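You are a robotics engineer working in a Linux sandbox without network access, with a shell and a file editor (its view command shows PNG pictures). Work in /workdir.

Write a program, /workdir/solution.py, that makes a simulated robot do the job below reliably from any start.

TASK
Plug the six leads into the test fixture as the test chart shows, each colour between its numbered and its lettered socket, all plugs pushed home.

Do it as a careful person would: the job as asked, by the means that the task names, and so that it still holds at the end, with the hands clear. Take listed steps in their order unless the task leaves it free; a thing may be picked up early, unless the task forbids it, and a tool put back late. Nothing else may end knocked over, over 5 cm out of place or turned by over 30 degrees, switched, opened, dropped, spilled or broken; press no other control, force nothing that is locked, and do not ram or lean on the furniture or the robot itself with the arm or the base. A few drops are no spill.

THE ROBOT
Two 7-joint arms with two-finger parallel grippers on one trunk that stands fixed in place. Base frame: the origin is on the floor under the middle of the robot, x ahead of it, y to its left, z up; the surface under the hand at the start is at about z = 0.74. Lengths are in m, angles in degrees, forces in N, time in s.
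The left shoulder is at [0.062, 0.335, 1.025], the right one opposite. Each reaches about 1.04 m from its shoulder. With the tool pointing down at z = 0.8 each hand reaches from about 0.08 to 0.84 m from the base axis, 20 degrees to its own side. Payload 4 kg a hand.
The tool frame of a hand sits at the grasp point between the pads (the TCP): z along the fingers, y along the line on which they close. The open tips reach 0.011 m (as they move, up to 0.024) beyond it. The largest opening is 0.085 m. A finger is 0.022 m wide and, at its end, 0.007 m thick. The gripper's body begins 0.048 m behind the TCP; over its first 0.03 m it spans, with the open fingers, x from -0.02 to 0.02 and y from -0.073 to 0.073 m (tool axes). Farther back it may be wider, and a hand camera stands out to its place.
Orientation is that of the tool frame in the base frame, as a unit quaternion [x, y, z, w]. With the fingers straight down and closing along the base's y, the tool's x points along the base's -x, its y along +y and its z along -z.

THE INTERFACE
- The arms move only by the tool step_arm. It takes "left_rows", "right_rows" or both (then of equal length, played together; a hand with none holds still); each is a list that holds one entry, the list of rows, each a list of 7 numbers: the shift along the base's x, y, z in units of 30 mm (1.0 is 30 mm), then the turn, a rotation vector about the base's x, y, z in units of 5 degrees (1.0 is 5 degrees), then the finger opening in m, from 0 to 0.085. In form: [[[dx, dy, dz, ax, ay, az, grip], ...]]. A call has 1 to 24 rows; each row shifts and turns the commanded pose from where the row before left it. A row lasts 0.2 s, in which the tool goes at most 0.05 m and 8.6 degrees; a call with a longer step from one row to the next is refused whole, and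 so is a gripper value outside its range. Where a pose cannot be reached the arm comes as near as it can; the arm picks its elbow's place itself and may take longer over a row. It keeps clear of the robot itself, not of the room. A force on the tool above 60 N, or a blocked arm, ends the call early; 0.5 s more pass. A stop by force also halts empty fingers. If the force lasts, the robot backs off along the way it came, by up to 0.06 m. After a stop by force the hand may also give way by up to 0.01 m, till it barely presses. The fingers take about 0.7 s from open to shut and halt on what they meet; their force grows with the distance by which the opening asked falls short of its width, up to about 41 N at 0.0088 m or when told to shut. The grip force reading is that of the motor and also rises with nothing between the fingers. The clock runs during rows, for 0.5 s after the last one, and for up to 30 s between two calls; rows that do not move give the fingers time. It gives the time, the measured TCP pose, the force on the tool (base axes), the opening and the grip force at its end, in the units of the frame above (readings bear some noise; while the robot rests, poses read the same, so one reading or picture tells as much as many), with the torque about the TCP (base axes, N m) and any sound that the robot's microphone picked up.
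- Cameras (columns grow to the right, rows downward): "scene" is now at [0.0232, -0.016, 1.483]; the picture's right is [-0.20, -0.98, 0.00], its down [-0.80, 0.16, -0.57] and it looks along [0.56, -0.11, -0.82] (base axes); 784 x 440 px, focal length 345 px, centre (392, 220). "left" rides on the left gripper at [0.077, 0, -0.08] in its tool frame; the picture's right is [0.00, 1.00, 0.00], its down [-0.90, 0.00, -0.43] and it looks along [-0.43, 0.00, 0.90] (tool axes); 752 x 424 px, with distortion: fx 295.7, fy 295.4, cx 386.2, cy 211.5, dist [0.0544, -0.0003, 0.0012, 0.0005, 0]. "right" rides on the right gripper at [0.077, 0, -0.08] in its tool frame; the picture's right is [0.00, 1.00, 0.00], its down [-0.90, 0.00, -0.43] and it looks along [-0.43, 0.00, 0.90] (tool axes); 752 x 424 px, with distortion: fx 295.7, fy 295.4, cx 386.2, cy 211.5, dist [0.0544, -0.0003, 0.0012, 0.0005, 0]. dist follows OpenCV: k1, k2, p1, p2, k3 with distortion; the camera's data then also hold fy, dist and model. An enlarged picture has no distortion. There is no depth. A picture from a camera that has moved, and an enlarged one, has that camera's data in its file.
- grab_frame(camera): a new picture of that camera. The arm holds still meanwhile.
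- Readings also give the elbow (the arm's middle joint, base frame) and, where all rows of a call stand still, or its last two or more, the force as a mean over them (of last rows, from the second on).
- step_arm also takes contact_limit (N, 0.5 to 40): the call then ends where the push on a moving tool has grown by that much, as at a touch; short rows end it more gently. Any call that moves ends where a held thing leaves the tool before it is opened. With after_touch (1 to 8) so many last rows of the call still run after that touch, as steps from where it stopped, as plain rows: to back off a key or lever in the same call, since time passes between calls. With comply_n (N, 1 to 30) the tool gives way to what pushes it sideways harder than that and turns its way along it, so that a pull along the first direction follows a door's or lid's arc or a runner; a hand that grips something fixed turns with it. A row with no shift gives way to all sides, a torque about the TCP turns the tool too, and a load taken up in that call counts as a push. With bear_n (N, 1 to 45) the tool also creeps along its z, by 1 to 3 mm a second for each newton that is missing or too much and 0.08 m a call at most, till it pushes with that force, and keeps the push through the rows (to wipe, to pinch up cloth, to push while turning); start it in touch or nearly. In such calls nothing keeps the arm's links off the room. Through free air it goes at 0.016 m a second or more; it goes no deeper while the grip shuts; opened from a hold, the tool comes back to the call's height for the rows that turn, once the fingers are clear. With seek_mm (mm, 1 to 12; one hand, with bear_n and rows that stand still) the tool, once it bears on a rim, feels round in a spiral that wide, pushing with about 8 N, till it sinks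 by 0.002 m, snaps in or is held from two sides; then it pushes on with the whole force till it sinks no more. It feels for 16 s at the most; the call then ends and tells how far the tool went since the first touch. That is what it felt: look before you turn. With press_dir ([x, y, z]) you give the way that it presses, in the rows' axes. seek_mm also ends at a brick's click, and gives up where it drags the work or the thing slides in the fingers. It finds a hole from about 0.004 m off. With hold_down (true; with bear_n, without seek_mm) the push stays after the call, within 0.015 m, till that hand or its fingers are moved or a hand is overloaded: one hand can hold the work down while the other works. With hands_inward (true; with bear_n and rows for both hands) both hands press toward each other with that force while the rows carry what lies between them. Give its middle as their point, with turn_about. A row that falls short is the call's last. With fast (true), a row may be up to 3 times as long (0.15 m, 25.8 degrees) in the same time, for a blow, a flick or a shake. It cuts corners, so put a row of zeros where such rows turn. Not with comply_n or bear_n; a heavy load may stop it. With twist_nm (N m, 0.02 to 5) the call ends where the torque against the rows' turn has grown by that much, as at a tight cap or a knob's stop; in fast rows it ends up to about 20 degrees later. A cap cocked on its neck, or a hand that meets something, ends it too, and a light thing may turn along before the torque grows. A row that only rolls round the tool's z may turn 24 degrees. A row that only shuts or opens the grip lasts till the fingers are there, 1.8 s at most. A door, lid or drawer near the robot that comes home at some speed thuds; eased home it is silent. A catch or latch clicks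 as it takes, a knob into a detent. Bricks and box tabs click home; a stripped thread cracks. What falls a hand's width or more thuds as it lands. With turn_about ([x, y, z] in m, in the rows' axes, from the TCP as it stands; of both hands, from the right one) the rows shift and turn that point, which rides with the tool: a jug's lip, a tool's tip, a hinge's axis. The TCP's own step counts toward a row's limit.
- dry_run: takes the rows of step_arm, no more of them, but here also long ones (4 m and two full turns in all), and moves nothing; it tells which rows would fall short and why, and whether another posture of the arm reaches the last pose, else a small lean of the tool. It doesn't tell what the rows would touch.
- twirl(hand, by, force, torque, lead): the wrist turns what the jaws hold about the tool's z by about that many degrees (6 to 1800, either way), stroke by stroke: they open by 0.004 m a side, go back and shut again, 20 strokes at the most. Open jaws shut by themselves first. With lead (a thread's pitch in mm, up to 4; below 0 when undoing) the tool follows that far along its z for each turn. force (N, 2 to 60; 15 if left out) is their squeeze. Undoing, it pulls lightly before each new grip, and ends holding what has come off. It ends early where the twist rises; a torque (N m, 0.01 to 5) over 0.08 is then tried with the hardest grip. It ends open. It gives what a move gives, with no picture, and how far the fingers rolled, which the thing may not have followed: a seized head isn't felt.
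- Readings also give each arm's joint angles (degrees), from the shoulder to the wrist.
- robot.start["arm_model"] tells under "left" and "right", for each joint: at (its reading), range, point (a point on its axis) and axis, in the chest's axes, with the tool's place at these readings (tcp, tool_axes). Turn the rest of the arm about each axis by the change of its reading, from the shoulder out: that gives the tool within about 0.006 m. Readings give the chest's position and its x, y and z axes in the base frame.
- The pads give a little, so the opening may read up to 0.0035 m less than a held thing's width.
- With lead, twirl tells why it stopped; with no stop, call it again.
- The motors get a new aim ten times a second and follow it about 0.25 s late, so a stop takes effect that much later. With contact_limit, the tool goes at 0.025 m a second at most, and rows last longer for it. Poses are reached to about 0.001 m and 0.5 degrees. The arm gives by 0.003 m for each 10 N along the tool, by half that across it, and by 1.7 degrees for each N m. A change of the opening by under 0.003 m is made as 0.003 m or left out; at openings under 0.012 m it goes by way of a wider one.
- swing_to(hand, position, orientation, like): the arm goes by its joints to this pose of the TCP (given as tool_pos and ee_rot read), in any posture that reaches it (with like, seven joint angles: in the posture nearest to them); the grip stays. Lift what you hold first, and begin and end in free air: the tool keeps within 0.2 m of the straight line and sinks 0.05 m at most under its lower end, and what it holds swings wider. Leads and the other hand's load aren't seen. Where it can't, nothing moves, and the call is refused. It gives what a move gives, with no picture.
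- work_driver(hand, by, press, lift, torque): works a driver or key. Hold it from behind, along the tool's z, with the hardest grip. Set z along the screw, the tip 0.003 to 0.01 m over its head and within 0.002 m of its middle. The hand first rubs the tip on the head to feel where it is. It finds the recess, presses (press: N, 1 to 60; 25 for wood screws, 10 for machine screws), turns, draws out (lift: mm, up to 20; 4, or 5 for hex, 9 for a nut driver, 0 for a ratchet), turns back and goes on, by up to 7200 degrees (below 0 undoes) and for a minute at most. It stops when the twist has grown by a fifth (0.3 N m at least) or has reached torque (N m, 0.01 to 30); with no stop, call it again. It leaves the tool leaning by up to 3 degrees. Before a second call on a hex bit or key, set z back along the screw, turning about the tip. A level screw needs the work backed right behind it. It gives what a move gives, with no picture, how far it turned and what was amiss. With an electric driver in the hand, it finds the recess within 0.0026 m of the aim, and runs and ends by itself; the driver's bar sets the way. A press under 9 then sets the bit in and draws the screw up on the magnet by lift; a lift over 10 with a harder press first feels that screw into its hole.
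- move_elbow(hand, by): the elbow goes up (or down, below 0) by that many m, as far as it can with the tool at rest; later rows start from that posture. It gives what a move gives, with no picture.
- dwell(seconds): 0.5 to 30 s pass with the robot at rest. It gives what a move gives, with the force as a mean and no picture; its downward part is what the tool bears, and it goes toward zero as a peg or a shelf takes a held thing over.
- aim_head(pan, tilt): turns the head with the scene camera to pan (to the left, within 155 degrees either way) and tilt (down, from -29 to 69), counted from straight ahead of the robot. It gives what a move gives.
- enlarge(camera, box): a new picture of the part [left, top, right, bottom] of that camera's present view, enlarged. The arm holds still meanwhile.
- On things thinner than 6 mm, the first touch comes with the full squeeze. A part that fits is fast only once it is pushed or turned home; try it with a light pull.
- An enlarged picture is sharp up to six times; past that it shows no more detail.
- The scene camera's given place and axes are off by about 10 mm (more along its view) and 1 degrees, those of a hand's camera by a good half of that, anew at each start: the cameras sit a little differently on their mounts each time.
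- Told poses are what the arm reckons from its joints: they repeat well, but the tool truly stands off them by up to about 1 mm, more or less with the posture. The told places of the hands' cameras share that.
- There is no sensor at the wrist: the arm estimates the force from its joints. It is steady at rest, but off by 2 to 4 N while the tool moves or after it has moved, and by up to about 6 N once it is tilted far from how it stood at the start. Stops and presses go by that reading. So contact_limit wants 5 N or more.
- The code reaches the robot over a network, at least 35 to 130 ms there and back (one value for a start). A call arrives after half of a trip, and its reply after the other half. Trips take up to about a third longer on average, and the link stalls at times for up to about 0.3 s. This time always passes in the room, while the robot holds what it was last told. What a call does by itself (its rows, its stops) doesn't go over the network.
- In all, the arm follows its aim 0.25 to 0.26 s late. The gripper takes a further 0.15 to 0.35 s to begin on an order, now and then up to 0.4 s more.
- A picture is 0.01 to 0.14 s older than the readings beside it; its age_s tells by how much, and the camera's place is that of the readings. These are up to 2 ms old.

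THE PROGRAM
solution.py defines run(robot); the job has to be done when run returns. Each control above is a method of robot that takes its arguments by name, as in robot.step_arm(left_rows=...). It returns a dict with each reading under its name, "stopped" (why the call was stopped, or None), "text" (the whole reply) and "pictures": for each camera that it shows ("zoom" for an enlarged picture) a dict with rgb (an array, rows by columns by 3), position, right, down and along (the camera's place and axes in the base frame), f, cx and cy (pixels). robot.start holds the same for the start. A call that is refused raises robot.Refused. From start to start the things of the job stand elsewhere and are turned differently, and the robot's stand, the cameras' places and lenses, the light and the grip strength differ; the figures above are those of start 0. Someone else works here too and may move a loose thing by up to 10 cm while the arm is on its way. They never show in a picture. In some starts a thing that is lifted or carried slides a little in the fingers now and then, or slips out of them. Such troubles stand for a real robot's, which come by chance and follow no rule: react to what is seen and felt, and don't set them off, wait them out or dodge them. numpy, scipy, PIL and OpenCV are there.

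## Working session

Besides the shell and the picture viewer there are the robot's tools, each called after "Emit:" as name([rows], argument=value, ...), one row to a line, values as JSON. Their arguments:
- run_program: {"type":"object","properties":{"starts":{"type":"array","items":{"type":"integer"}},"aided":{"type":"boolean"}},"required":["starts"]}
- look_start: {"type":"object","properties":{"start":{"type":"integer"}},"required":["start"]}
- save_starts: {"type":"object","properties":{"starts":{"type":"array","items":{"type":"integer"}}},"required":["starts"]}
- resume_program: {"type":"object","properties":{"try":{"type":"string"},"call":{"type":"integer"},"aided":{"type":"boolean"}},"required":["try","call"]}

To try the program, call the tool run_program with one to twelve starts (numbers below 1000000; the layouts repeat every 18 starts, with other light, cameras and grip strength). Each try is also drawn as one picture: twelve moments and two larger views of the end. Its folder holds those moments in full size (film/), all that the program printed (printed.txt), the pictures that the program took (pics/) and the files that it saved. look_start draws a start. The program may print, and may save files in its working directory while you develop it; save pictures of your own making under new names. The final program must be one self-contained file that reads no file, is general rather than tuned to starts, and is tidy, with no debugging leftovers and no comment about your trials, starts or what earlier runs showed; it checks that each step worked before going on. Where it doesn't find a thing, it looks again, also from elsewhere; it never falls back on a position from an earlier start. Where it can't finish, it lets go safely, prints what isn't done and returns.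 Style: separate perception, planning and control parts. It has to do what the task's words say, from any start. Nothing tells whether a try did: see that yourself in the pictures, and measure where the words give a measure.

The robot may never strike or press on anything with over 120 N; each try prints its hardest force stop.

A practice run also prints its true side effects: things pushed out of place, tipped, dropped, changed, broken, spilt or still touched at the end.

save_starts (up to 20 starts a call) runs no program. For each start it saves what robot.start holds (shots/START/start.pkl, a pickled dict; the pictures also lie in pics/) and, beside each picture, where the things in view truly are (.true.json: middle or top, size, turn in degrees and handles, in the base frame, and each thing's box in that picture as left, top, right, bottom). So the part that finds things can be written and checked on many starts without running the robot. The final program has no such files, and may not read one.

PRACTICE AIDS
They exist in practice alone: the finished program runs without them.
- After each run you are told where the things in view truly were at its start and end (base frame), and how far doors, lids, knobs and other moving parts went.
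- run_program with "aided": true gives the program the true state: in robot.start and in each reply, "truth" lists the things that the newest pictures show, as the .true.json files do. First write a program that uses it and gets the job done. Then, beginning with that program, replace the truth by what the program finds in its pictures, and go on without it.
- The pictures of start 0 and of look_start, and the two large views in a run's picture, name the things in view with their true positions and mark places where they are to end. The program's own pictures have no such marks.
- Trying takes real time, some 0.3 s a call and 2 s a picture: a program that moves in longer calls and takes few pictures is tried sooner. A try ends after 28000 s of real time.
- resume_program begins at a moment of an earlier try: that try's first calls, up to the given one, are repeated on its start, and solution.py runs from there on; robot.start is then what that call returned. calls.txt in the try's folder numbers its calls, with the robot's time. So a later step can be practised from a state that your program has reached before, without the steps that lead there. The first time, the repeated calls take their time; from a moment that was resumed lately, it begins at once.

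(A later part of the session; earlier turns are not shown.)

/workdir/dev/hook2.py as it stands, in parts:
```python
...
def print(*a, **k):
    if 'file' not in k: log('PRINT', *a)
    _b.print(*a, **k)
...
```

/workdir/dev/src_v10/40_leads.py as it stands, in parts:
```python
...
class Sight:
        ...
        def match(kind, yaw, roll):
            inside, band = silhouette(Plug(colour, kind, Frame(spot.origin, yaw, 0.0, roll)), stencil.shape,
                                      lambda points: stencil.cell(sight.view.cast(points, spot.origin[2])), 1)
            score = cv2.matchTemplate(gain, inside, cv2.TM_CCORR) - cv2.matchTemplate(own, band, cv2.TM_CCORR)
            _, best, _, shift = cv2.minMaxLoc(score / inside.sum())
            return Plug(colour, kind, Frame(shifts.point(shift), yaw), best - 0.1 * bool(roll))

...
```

View /workdir/dev/a.png

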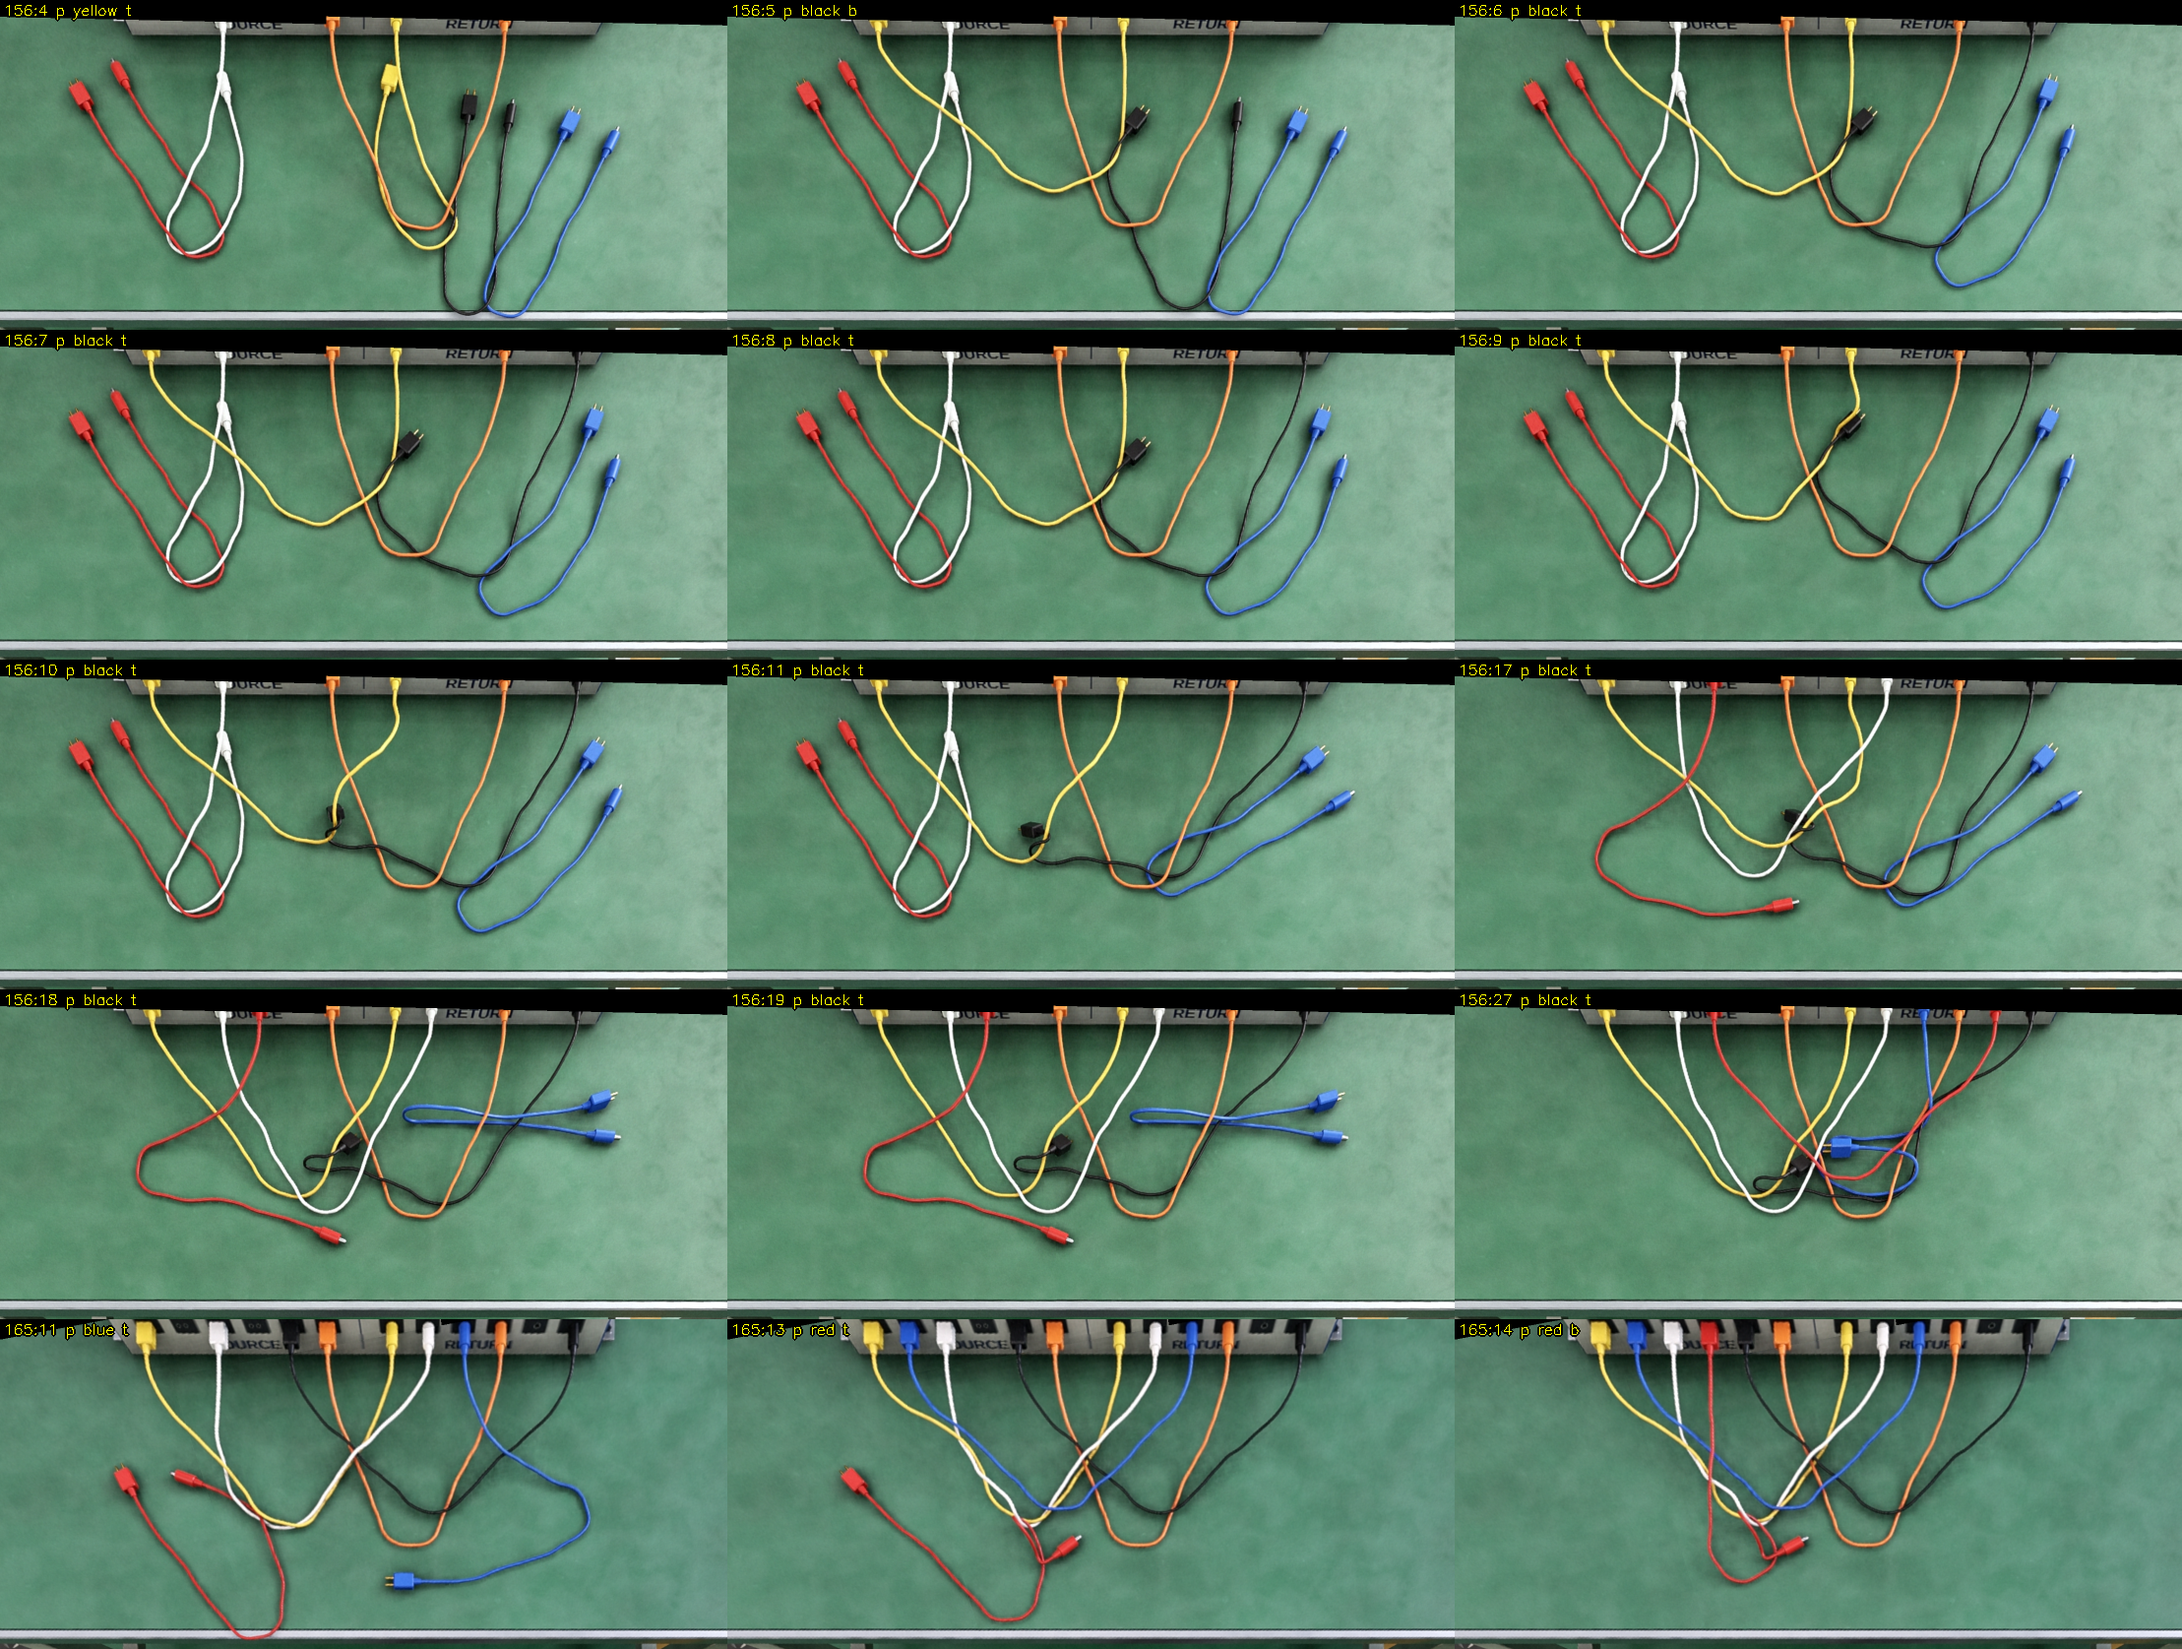

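```bash
cd /workdir; for n in 020 021 025 027 033 034; do python3 dev/turns.py $n 2>/dev/null; done > dev/all_turns.txt; python3 - <<'E'
import re,collections
rows=collections.defaultdict(list)
for l in open('/workdir/dev/all_turns.txt'):
    s,t=l.split(':',1);s=int(s);T=[re.sub(r'^\d+\.','',x) for x in t.split()]
    names=[x[:2] for x in T if re.match(r'[rbkwoy][TB]',x)]
    c=collections.Counter(names);seq=list(dict.fromkeys(names))
    rows[s%18].append((s,len(names),' '.join(n+(str(c[n]) if c[n]>1 else '') for n in seq)))
for k in sorted(rows):
    print('layout',k,'mean turns',round(sum(r[1] for r in rows[k])/len(rows[k]),1))
    if max(r[1] for r in rows[k])>17:
        for r in rows[k]: print('    ',*r)
E
diff dev/57_order_v9try.py src/57_order.py
```

```text
layout 0 mean turns 16.0
layout 1 mean turns 19.7
     37 26 oB oT kB wT yT kT9 yB5 bT2 bB rB2 rT wB
     55 21 kB wT oB oT yT kT5 yB4 wB bT2 bB rB2 rT
     73 15 wT yB oB oT yT2 wB kB kT bT2 bB rB2 rT
     91 30 yB2 kB oB oT wB wT yT kT16 rB2 rT bT2 bB
     127 16 yB oB oT kB wB wT yT2 kT2 rB2 rT bT2 bB
     145 15 wT yB oB oT yT2 wB kB kT bT2 bB rB2 rT
     163 15 wT yB kB oB2 oT yT kT wB rB2 rT bT2 bB
layout 2 mean turns 15.0
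layout 3 mean turns 17.2
     39 17 oT wT yT oB yB3 kT kB wB bT2 bB rB3 rT
     57 19 yB oT kT kB oB4 wB wT yT rB2 rT bT4 bB
     75 18 oT wT yT oB yB2 kB kT wB rB4 rT bT3 bB
     165 15 wT kB oT yT oB yB kT wB bT3 bB rB2 rT
layout 4 mean turns 15.5
layout 5 mean turns 15.0
layout 6 mean turns 14.0
layout 7 mean turns 15.0
     43 18 kB oB oT kT yB wB wT yT5 bT2 bB rB2 rT
     61 14 kB oB oT yB wT yT kT wB bT2 bB rB2 rT
     79 14 kB oB oT kT yB wB wT yT bT2 bB rB2 rT
     169 14 kB yB oB oT wB wT yT kT bT2 bB rB2 rT
layout 8 mean turns 20.1
     44 16 kB yT yB oB oT kT wB wT2 rB2 rT bT2 bB2
     62 33 kB yB oB oT wB wT yT20 rB2 rT kT bT2 bB
     80 15 kB yB oT oB wB wT yT2 kT bT2 bB rB2 rT
     98 15 yB oT kB oB wB wT yT2 kT rB2 rT bT2 bB
     134 32 kB yB2 oB oT wB wT yT18 rB2 rT kT bT2 bB
     134 15 yB kB oT oB wB wT yT2 kT bT2 bB rB2 rT
     170 18 yB kB oB oT kT wB wT yT5 bT2 bB rB2 rT
     188 17 yB kB oB oT wB wT yT3 kT rB2 rT bT3 bB
layout 9 mean turns 23.1
     45 17 yB oB oT wT yT wB kB kT bT5 bB rB2 rT
     63 39 wT yT yB kB oB oT2 kT7 bT20 bB wB rB2 rT
     81 17 yB kB wT oB oT yT2 kT3 bB wB bT2 rB2 rT
     99 23 wT yB kB oB oT yT2 kT8 wB bB bT3 rB2 rT
     135 24 wT yB kB oB oT kT2 yT3 wB bT8 bB rB3 rT
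     153 20 wT yB kB oB oT yT2 kT4 wB bB bT3 rB3 rT
     171 22 yB kB oB oT wB wT kT2 yT6 bT4 bB rB2 rT
layout 10 mean turns 15.5
layout 11 mean turns 15.5
layout 12 mean turns 20.9
     48 24 kB oB oT wT yT yB kT8 wB2 rB4 rT bT2 bB
     66 18 oB oT wT kB yT yB kT5 wB rB2 rT bT2 bB
     84 16 kB yB oB oT wT yT2 kT2 wB rB2 rT bT2 bB
     102 21 yB oB oT wT kB yT kT7 bT2 bB wB2 rB2 rT
     120 16 kB yB oB oT wT yT2 kT2 wB bT2 bB rB2 rT
     138 20 yB kB oB oT wT yT2 kT6 wB rB2 rT bT2 bB
     156 31 yB oB oT wT yT kB kT15 wB2 rB2 rT bT4 bB
layout 13 mean turns 15.0
layout 14 mean turns 14.5
layout 15 mean turns 21.0
     51 41 wT oT yT yB kT6 oB2 bT2 bB kB21 wB2 rB2 rT
     69 20 yB oT wB wT yT kB6 kT bT2 bB oB2 rB2 rT
     87 21 yB oB oT wB wT yT kB kT8 rB2 rT bT2 bB
     123 15 yB oT wT wB yT kB kT oB2 bT2 bB rB2 rT
     141 14 yB oB oT wB wT yT kT kB bT2 bB rB2 rT
     159 15 yB oT wB wT yT kB kT oB2 bT2 bB rB2 rT
layout 16 mean turns 15.3
layout 17 mean turns 15.0
67,69d66
<         hooked = bool(loose) * ramp(least_gap(self.course(name[0], own_loose), course), 0.05, 0.02)
<         afterwards = self.course(name[0], tuple(other for other in own_loose if other != name))
<         trouble += hooked * (30.0 * least_gap(afterwards, course) + 35.0 * (not anchored) * max(travel - 0.17, 0.0))
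76a74,75
>             hooked = ramp(least_gap(self.course(name[0], own_loose), course), 0.05, 0.02)  # draws loose ends together
>             trouble += 35.0 * hooked * bool(loose) * max(travel - 0.17, 0.0)
```

```bash
cd /workdir; python3 dev/turns.py 034_start156 '[6,7,8,9,10]' 170 | grep -v "__init__\|inspect"; python3 dev/turns.py 034_start171 '[6,7,9,10,11]' 170 | grep -v "__init__\|inspect"; cd dev; python3 t_re.py 034 '{156:[6,7,8,9,10],171:[6,7,9,10,11]}' | cut -c1-170; cp b.png m1.png; cat gv.py | head -20
```

```text
[293 506s] ===== plain black two-pin (556.7 -67.3 746.7 | -45.0 0.0 0.0) q0.82
[302 521s] measure_plug black two-pin (557.9 -68.2 746.5 | -42.5 -0.0 -0.0) q0.93 (1.3s)
[307 531s] grasp (-5.0 0.0 -3.2 | 0.0 12.0 0.0) open 29 yaw -42 snag 4 entry [ 25. -23.   1.]
[308 531s] fit_plug 1 black two-pin (555.9 -61.0 741.5 | -39.4 -0.0 0.0) q0.20 moved (-6.3 3.9 -5.0 | 3.1 -0.0 0.0) (0.1s)
[310 534s] took None 19.2
[310 534s] way_out [ 13. -32.   5.] stay=True
[319 552s] ===== plain black two-pin (565.7 -68.2 746.7 | -37.5 0.0 0.0) q0.80
[328 570s] measure_plug black two-pin (565.9 -69.7 747.2 | -40.9 -1.1 0.0) q0.95 (1.4s)
[332 578s] grasp (14.0 0.0 -5.9 | 0.0 -0.0 -0.0) open 24 yaw -41 snag 0 entry [0. 0. 0.]
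[333 578s] fit_plug 1 black two-pin (566.1 -71.6 745.3 | -41.8 -1.1 0.0) q0.93 moved (1.5 -1.2 -1.9 | -0.9 -0.0 0.0) (0.0s)
[335 581s] took (-14.8 0.0 5.9 | 0.0 0.1 0.0) 18.8
[335 581s] way_out [-25. -25.   5.] stay=True
[344 598s] ===== plain black two-pin (556.7 -68.3 746.7 | -45.0 0.0 0.0) q0.83
[353 615s] measure_plug black two-pin (555.8 -67.9 747.0 | -43.8 -0.0 0.0) q0.95 (1.7s)
[357 626s] grasp (-28.0 0.0 -2.0 | 0.0 -0.0 0.0) open 19 yaw -44 snag 5 entry [0. 0. 0.]
[358 626s] fit_plug 1 black two-pin (557.4 -71.3 745.2 | -43.9 -0.0 0.0) q0.56 moved (3.5 -1.3 -1.8 | -0.1 -0.0 0.0) (0.0s)
[360 629s] took (28.9 -0.0 2.0 | 0.0 0.0 0.0) 3.6
[360 629s] way_out [-25. -25.   5.] stay=True
[361 631s]    step_arm stopped in row 3 (left hand): the force on the tool changed by as much as was asked; the commanded pose now lies on the row's line, as far along as
[362 634s] give_slack SLACK
[363 637s]    step_arm stopped in row 4 (left hand): the force on the tool changed by as much as was asked; the commanded pose now lies on the row's line, as far along as
[364 639s] give_slack SLACK
[366 642s] PRINT black two-pin plug: something holds the left hand back
[372 656s] ===== plain black two-pin (591.7 -51.2 746.7 | -45.0 0.0 0.0) q0.56
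[381 673s] measure_plug black two-pin (593.4 -52.3 747.0 | -43.1 0.0 0.0) q0.72 (2.1s)
[386 685s] grasp (-16.0 0.0 -2.0 | 0.0 -0.0 0.0) open 29 yaw -43 snag 8 entry [-18.  16.   1.]
[387 685s] fit_plug 1 black two-pin (593.2 -53.9 745.3 | -44.1 0.0 0.0) q0.69 moved (0.9 -1.3 -1.8 | -1.0 0.0 0.0) (0.0s)
[389 688s] took (16.6 -0.0 1.9 | 0.0 0.2 0.0) 19.2
[389 688s] way_out [-51.  21.   5.] stay=False
[393 695s] resting_pose (390.8 23.2 744.9 | 76.9 -0.2 0.0)
[394 700s]    step_arm stopped in row 12 (left hand): the force on the tool changed by as much as was asked; the commanded pose now lies on the row's line, as far along a
[395 702s] give_slack SLACK
[396 705s]    step_arm stopped in row 4 (left hand): the force on the tool changed by as much as was asked; the commanded pose now lies on the row's line, as far along as
[397 708s] give_slack SLACK
[406 725s] ===== plain black two-pin (509.6 28.6 746.7 | -30.0 0.0 0.0) q0.17
[415 742s] measure_plug black two-pin (510.3 26.3 757.1 | 17.1 -43.4 -0.0) q0.71 (2.2s)
[420 752s] grasp (-4.0 0.0 -1.9 | 0.0 19.0 -0.0) open 24 yaw 17 snag 0 entry [ 0. 24. 14.]
[421 752s] fit_plug 1 black two-pin (507.7 28.7 754.7 | 21.4 -43.4 0.0) q0.60 moved (0.4 3.0 -3.0 | 3.2 -0.1 -3.0) (0.0s)
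[423 755s] took None 19.2
[423 755s] way_out [-46.  46.   5.] stay=True
[427 766s]    step_arm stopped in row 5 (right hand): the force on the tool changed by as much as was asked; the commanded pose now lies on the row's line, as far along a
[428 768s]    step_arm heard: thud
[428 768s] give_slack SLACK
[430 780s]    step_arm right hand out of reach, approached as far as the arm can: row 1 (row 1: joint 6 at its end (1 is at the shoulder); short by 0.005 m and 0.0 degree
[307 522s] ===== plain black two-pin (510.2 -73.0 746.5 | -37.5 0.0 0.0) q0.67
[316 540s] measure_plug black two-pin (512.8 -74.7 746.8 | -38.4 0.0 -0.0) q0.79 (2.7s)
[321 550s] grasp (-5.0 0.0 -3.2 | 0.0 12.0 -0.0) open 29 yaw -38 snag 2 entry [17. 17. 14.]
[322 550s] fit_plug 1 black two-pin (517.2 -73.1 746.0 | -37.1 0.0 -0.0) q0.86 moved (2.5 4.0 -0.8 | 1.4 0.0 -0.0) (0.2s)
[324 552s] took None 19.2
[324 552s] way_out [ 0. 35.  5.] stay=True
[333 571s] ===== plain black two-pin (518.4 -34.1 746.5 | -15.0 0.0 0.0) q0.71
[342 589s] measure_plug black two-pin (518.2 -34.3 746.2 | -19.0 -0.0 -0.0) q0.92 (1.2s)
[346 595s] grasp (-5.0 0.0 -3.2 | 0.0 12.0 0.0) open 29 yaw -19 snag 0 entry [0. 0. 0.]
[347 595s] fit_plug 1 black two-pin (519.5 -34.9 744.7 | -18.4 -0.0 -0.0) q0.94 moved (1.5 -0.1 -1.5 | 0.6 -0.0 -0.0) (0.1s)
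[349 599s] took (5.3 0.0 1.8 | 0.0 -12.1 0.0) 18.8
[349 599s] way_out [-14.   6.   5.] stay=False
[354 613s] fit_plug 1 black two-pin (486.7 175.9 826.6 | 0.0 -15.0 0.2) q0.41 moved (1.0 0.4 -0.5 | 0.4 -3.0 -0.1) (0.1s)
[362 626s]    step_arm heard: snap
[367 630s] plug_in -17.3,0.8,0.3/-1N -6.6,0.6,0.6/9N -5.6,0.7,0.6/14N -5.6,0.7,0.5/15N -5.3,0.7,0.7/22N -4.2,0.6,0.7/21N -4.2,0.7,0.8/25N -0.4,0.5,-0.5/-5N*snap -0.4,0.5,
[403 703s] ===== plain yellow two-pin (329.2 119.8 746.5 | 112.5 0.0 0.0) q0.79
[412 720s] measure_plug yellow two-pin (329.8 116.8 750.6 | 108.5 -0.0 81.9) q0.90 (3.5s)
[424 742s] measure_plug yellow two-pin (327.0 118.1 750.0 | 109.5 -0.0 82.4) q0.94 (1.8s)
[428 748s] grasp (14.1 -5.2 0.0 | 170.0 -0.0 90.0) open 23 yaw -72 snag 0 entry [0. 0. 0.]
[429 748s] fit_plug 1 yellow two-pin (327.0 118.1 749.3 | 109.3 -0.0 82.4) q-0.20 moved (0.1 -0.7 -0.1 | -0.0 0.2 0.0) (0.1s)
[429 748s] PRINT yellow two-pin plug: it has moved
[435 762s] ===== plain yellow two-pin (329.2 119.8 746.5 | 112.5 0.0 0.0) q0.79
[444 777s] measure_plug yellow two-pin (329.9 116.7 750.6 | 108.4 -0.0 81.5) q0.91 (2.0s)
[456 799s] measure_plug yellow two-pin (327.0 118.2 750.0 | 109.3 0.0 82.0) q0.94 (2.0s)
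[461 807s] grasp (14.1 -5.1 0.0 | 170.0 -0.0 90.0) open 23 yaw -72 snag 0 entry [12.  0. 14.]
[462 807s] fit_plug 1 yellow two-pin (324.2 116.6 751.9 | 107.9 0.0 82.0) q0.47 moved (-0.5 2.3 -2.9 | -0.2 1.4 0.0) (0.1s)
[464 810s] took None 13.2
[464 810s] way_out [ 18. -18.   5.] stay=True
[473 828s] ===== plain yellow two-pin (345.1 118.7 746.5 | 112.5 0.0 0.0) q0.83
[482 845s] measure_plug yellow two-pin (344.1 116.1 751.0 | 111.3 -3.8 87.6) q0.92 (2.0s)
[494 868s] measure_plug yellow two-pin (341.2 117.7 750.6 | 112.0 -5.0 87.9) q0.95 (4.2s)
[498 875s] grasp (14.1 -5.3 0.0 | 170.0 0.0 90.0) open 23 yaw -68 snag 0 entry [0. 0. 0.]
[499 875s] fit_plug 1 yellow two-pin (341.5 117.2 749.4 | 112.4 -5.0 87.9) q0.08 moved (-0.5 -1.2 -0.0 | 0.0 -0.4 -0.0) (0.1s)
[499 875s] PRINT yellow two-pin plug: it has moved
156 6 kT eUs True 4 (-5.0 0.0 -3.2 | 0.0 12.0 0.0) 4 [ 25. -23.   1.] cord z [6, 6, 5, 3] 0.3 0.3s
156 7 kT s True 4 (-5.0 -0.0 -3.2 | 0.0 12.0 -0.0) 4 [ 26. -22.   1.] cord z [7, 6, 6, 5] 0.3 0.2s
156 8 kT s~~!lhb True 8 (-5.0 -0.0 -3.2 | 0.0 12.0 -0.0) 8 [ 25. -24.   1.] cord z [8, 8, 6, 4] 0.3 0.3s
156 9 kT eR~~ True 12 (-5.0 0.0 0.3 | 0.0 12.0 -0.0) 12 [-25.  23.   1.] cord z [5, 5, 4, 2] 0.3 0.3s
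156 10 kT p-43eUs~ True 2 (-5.0 -0.0 -3.2 | 0.0 12.0 -0.0) 2 [17. 17. 14.] cord z [36, 40, 34, 26, 16, 2] 0.3 0.3s
171 6 kT eUs True 2 (-5.0 0.0 -3.2 | 0.0 12.0 -0.0) 2 [17. 17. 14.] cord z [5, 5, 6, 6, 6] 0.3 0.3s
171 7 kT + True 0 (-5.0 0.0 -3.2 | 0.0 12.0 0.0) 0 [0. 0. 0.] cord z [8, 8, 7, 5, 6] 0.3 0.1s
171 9 yT r82r82!ihm True 0 (14.0 -5.6 0.0 | 170.0 -0.0 90.0) 0 [0. 0. 0.] cord z [9, 9, 11, 13, 15, 17, 19] 0.3 0.0s
171 10 yT r82r82eUs True 0 (14.0 -5.6 0.0 | 170.0 -0.0 90.0) 0 [0. 0. 0.] cord z [10, 10, 12, 14, 16, 18, 20] 0.3 0.0s
171 11 yT r88r88!ihm True 0 (14.0 -5.8 0.0 | 170.0 -0.0 90.0) 0 [0. 0. 0.] cord z [11, 12, 15, 17, 18, 18, 19] 0.3 0.0s
exec(open('/workdir/dev/load.py').read())
# usage: gv.py NNN '{start:[turn idx]}' : per turn close view, clutter map with fingers, last look
import turns as TT
def panel(run,ids):
    T=TT.turns(run); R=list(recs(run,'find_clutter,grasp,fit_plug,cord_on'))
    for i in ids:
        lo,hi=T[i]['call'],T[i+1]['call'] if i+1<len(T) else 1e9
        rs=[r for r in R if lo<=r[1]<hi]
        fc=[r for r in rs if r[0]=='find_clutter']; g=[r for r in rs if r[0]=='grasp']
        if not fc: continue
        (sights,plug,bz,*_r),_,cl=fc[0][2];so=getattr(cl,'solids',np.zeros((0,3)));cl=getattr(cl,'tops',cl)
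        def crop(view,pl,half=0.045):
            c=view.project(pl.frame.origin);h=half*view.scale_at(pl.frame.origin)
            M=np.float32([[140/h,0,140-c[0]*140/h],[0,140/h,140-c[1]*140/h]])
            im=cv2.warpAffine(bgr(view.rgb),M,(280,280))
            px=view.project(pl.frame.outer(BODY[pl.kind]))@M[:,:2].T+M[:,2]
            cv2.polylines(im,[cv2.convexHull(np.int32(px))],True,(255,0,255),1)
            return im[::-1,::-1].copy()
        ims=[label(crop(sights[0].view,plug),f'{run[9:]}:{i} {T[i]["n"]} {T[i]["f"]}')]
        sh=Sheet.square(Frame(plug.frame.origin),0.05,0.1/279);im=np.zeros((280,280,3),np.uint8)
```

View /workdir/dev/b.png

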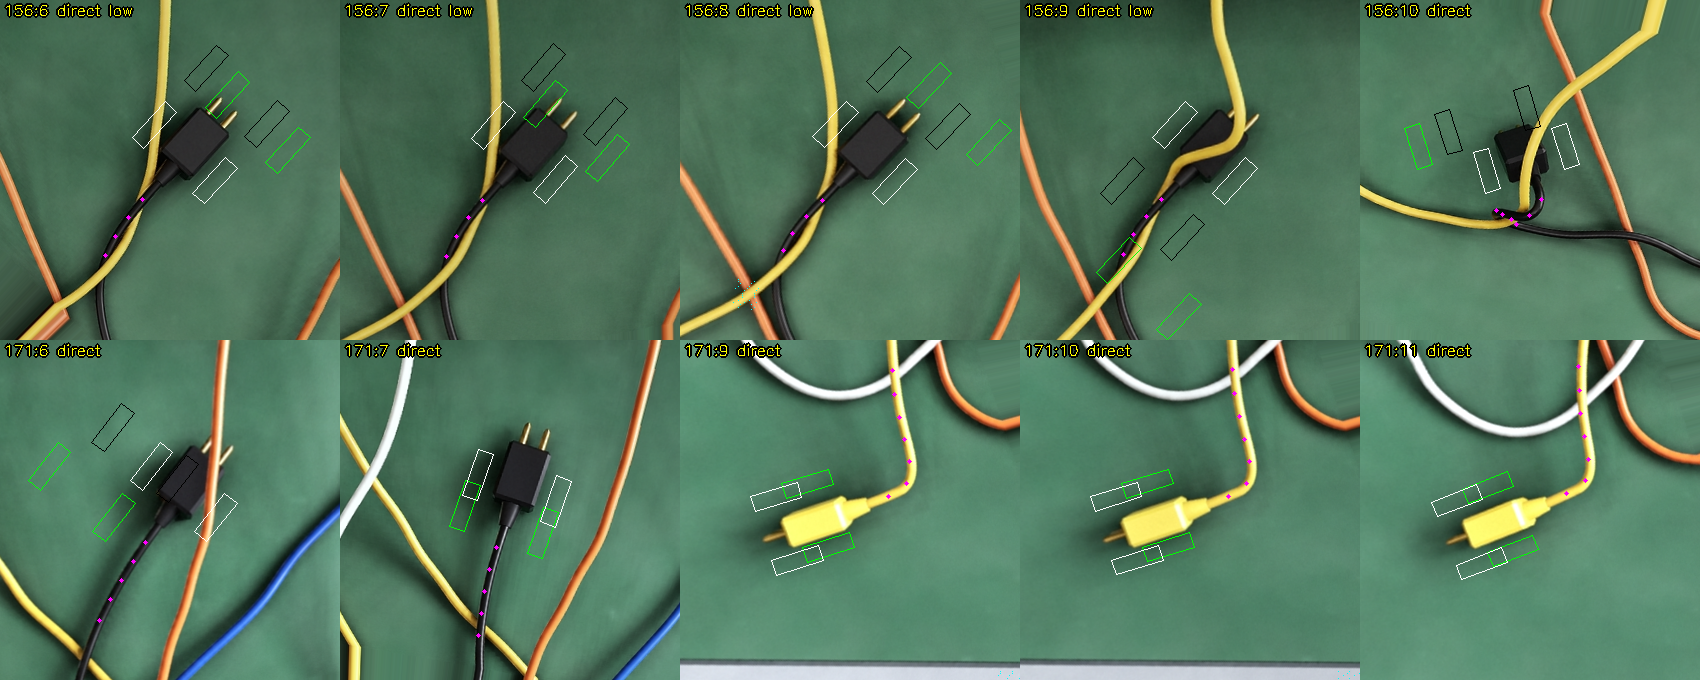

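```bash
cd /workdir; ls; ls dev | head -100; cat dev/build.sh
```

```text
dev
pics
runs
shots
solution.py
src
start0
57_order_v9try.py
a.png
all_turns.txt
b.png
base.py
build.sh
bycall.py
bylay.py
cal0.py
cal1.py
cg.py
collect.py
ed.py
ends.py
ent.py
ent2.py
faces.pkl
final_v8.py
first.py
gap1.pkl
gap2.pkl
gv.py
headbal.pkl
held.py
hook.py
hook2.py
hue.pkl
hue5.pkl
init.pkl
init.py
init_m.py
initp.pkl
ins.py
ins2.py
load.py
look.py
m1.png
m2.png
m3.png
mk_ord3.py
mont.py
o1.txt
o2.txt
old.py
ord2.pkl
ord3_025.pkl
ord3_027.pkl
r1.txt
r2.txt
r8.pkl
s10.png
s11.png
s5.png
s7.png
sock.pkl
src_v1
src_v10
src_v2
src_v3
src_v4
src_v5
src_v6
src_v7
src_v8
src_v9
surv.py
surv0.py
survm.py
t_117.py
t_chart.py
t_cl2.py
t_clut.py
t_conf.py
t_cov.py
t_cr.py
t_cr2.py
t_face.py
t_far.py
t_fing.py
t_fit.py
t_fix.py
t_foot.py
t_free.py
t_gap.py
t_gap2.py
t_gb.py
t_hang.py
t_haul.py
t_hue.py
t_hue2.py
t_hue3.py
t_hue4.py
t_hue5.py
t_hue6.py
t_hue7.py
t_hue8.py
t_ihm.py
t_meas.py
t_ord2.py
t_ord3.py
#!/bin/bash
cd /workdir
if [ "$1" = final ]; then cat src/*.py > solution.py; else cat src/*.py dev/hook.py dev/hook2.py > solution.py; fi
python3 -m pyflakes solution.py 2>/dev/null; (cd /tmp && python3 -c "exec(open('/workdir/solution.py').read())") && wc -l solution.py
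```

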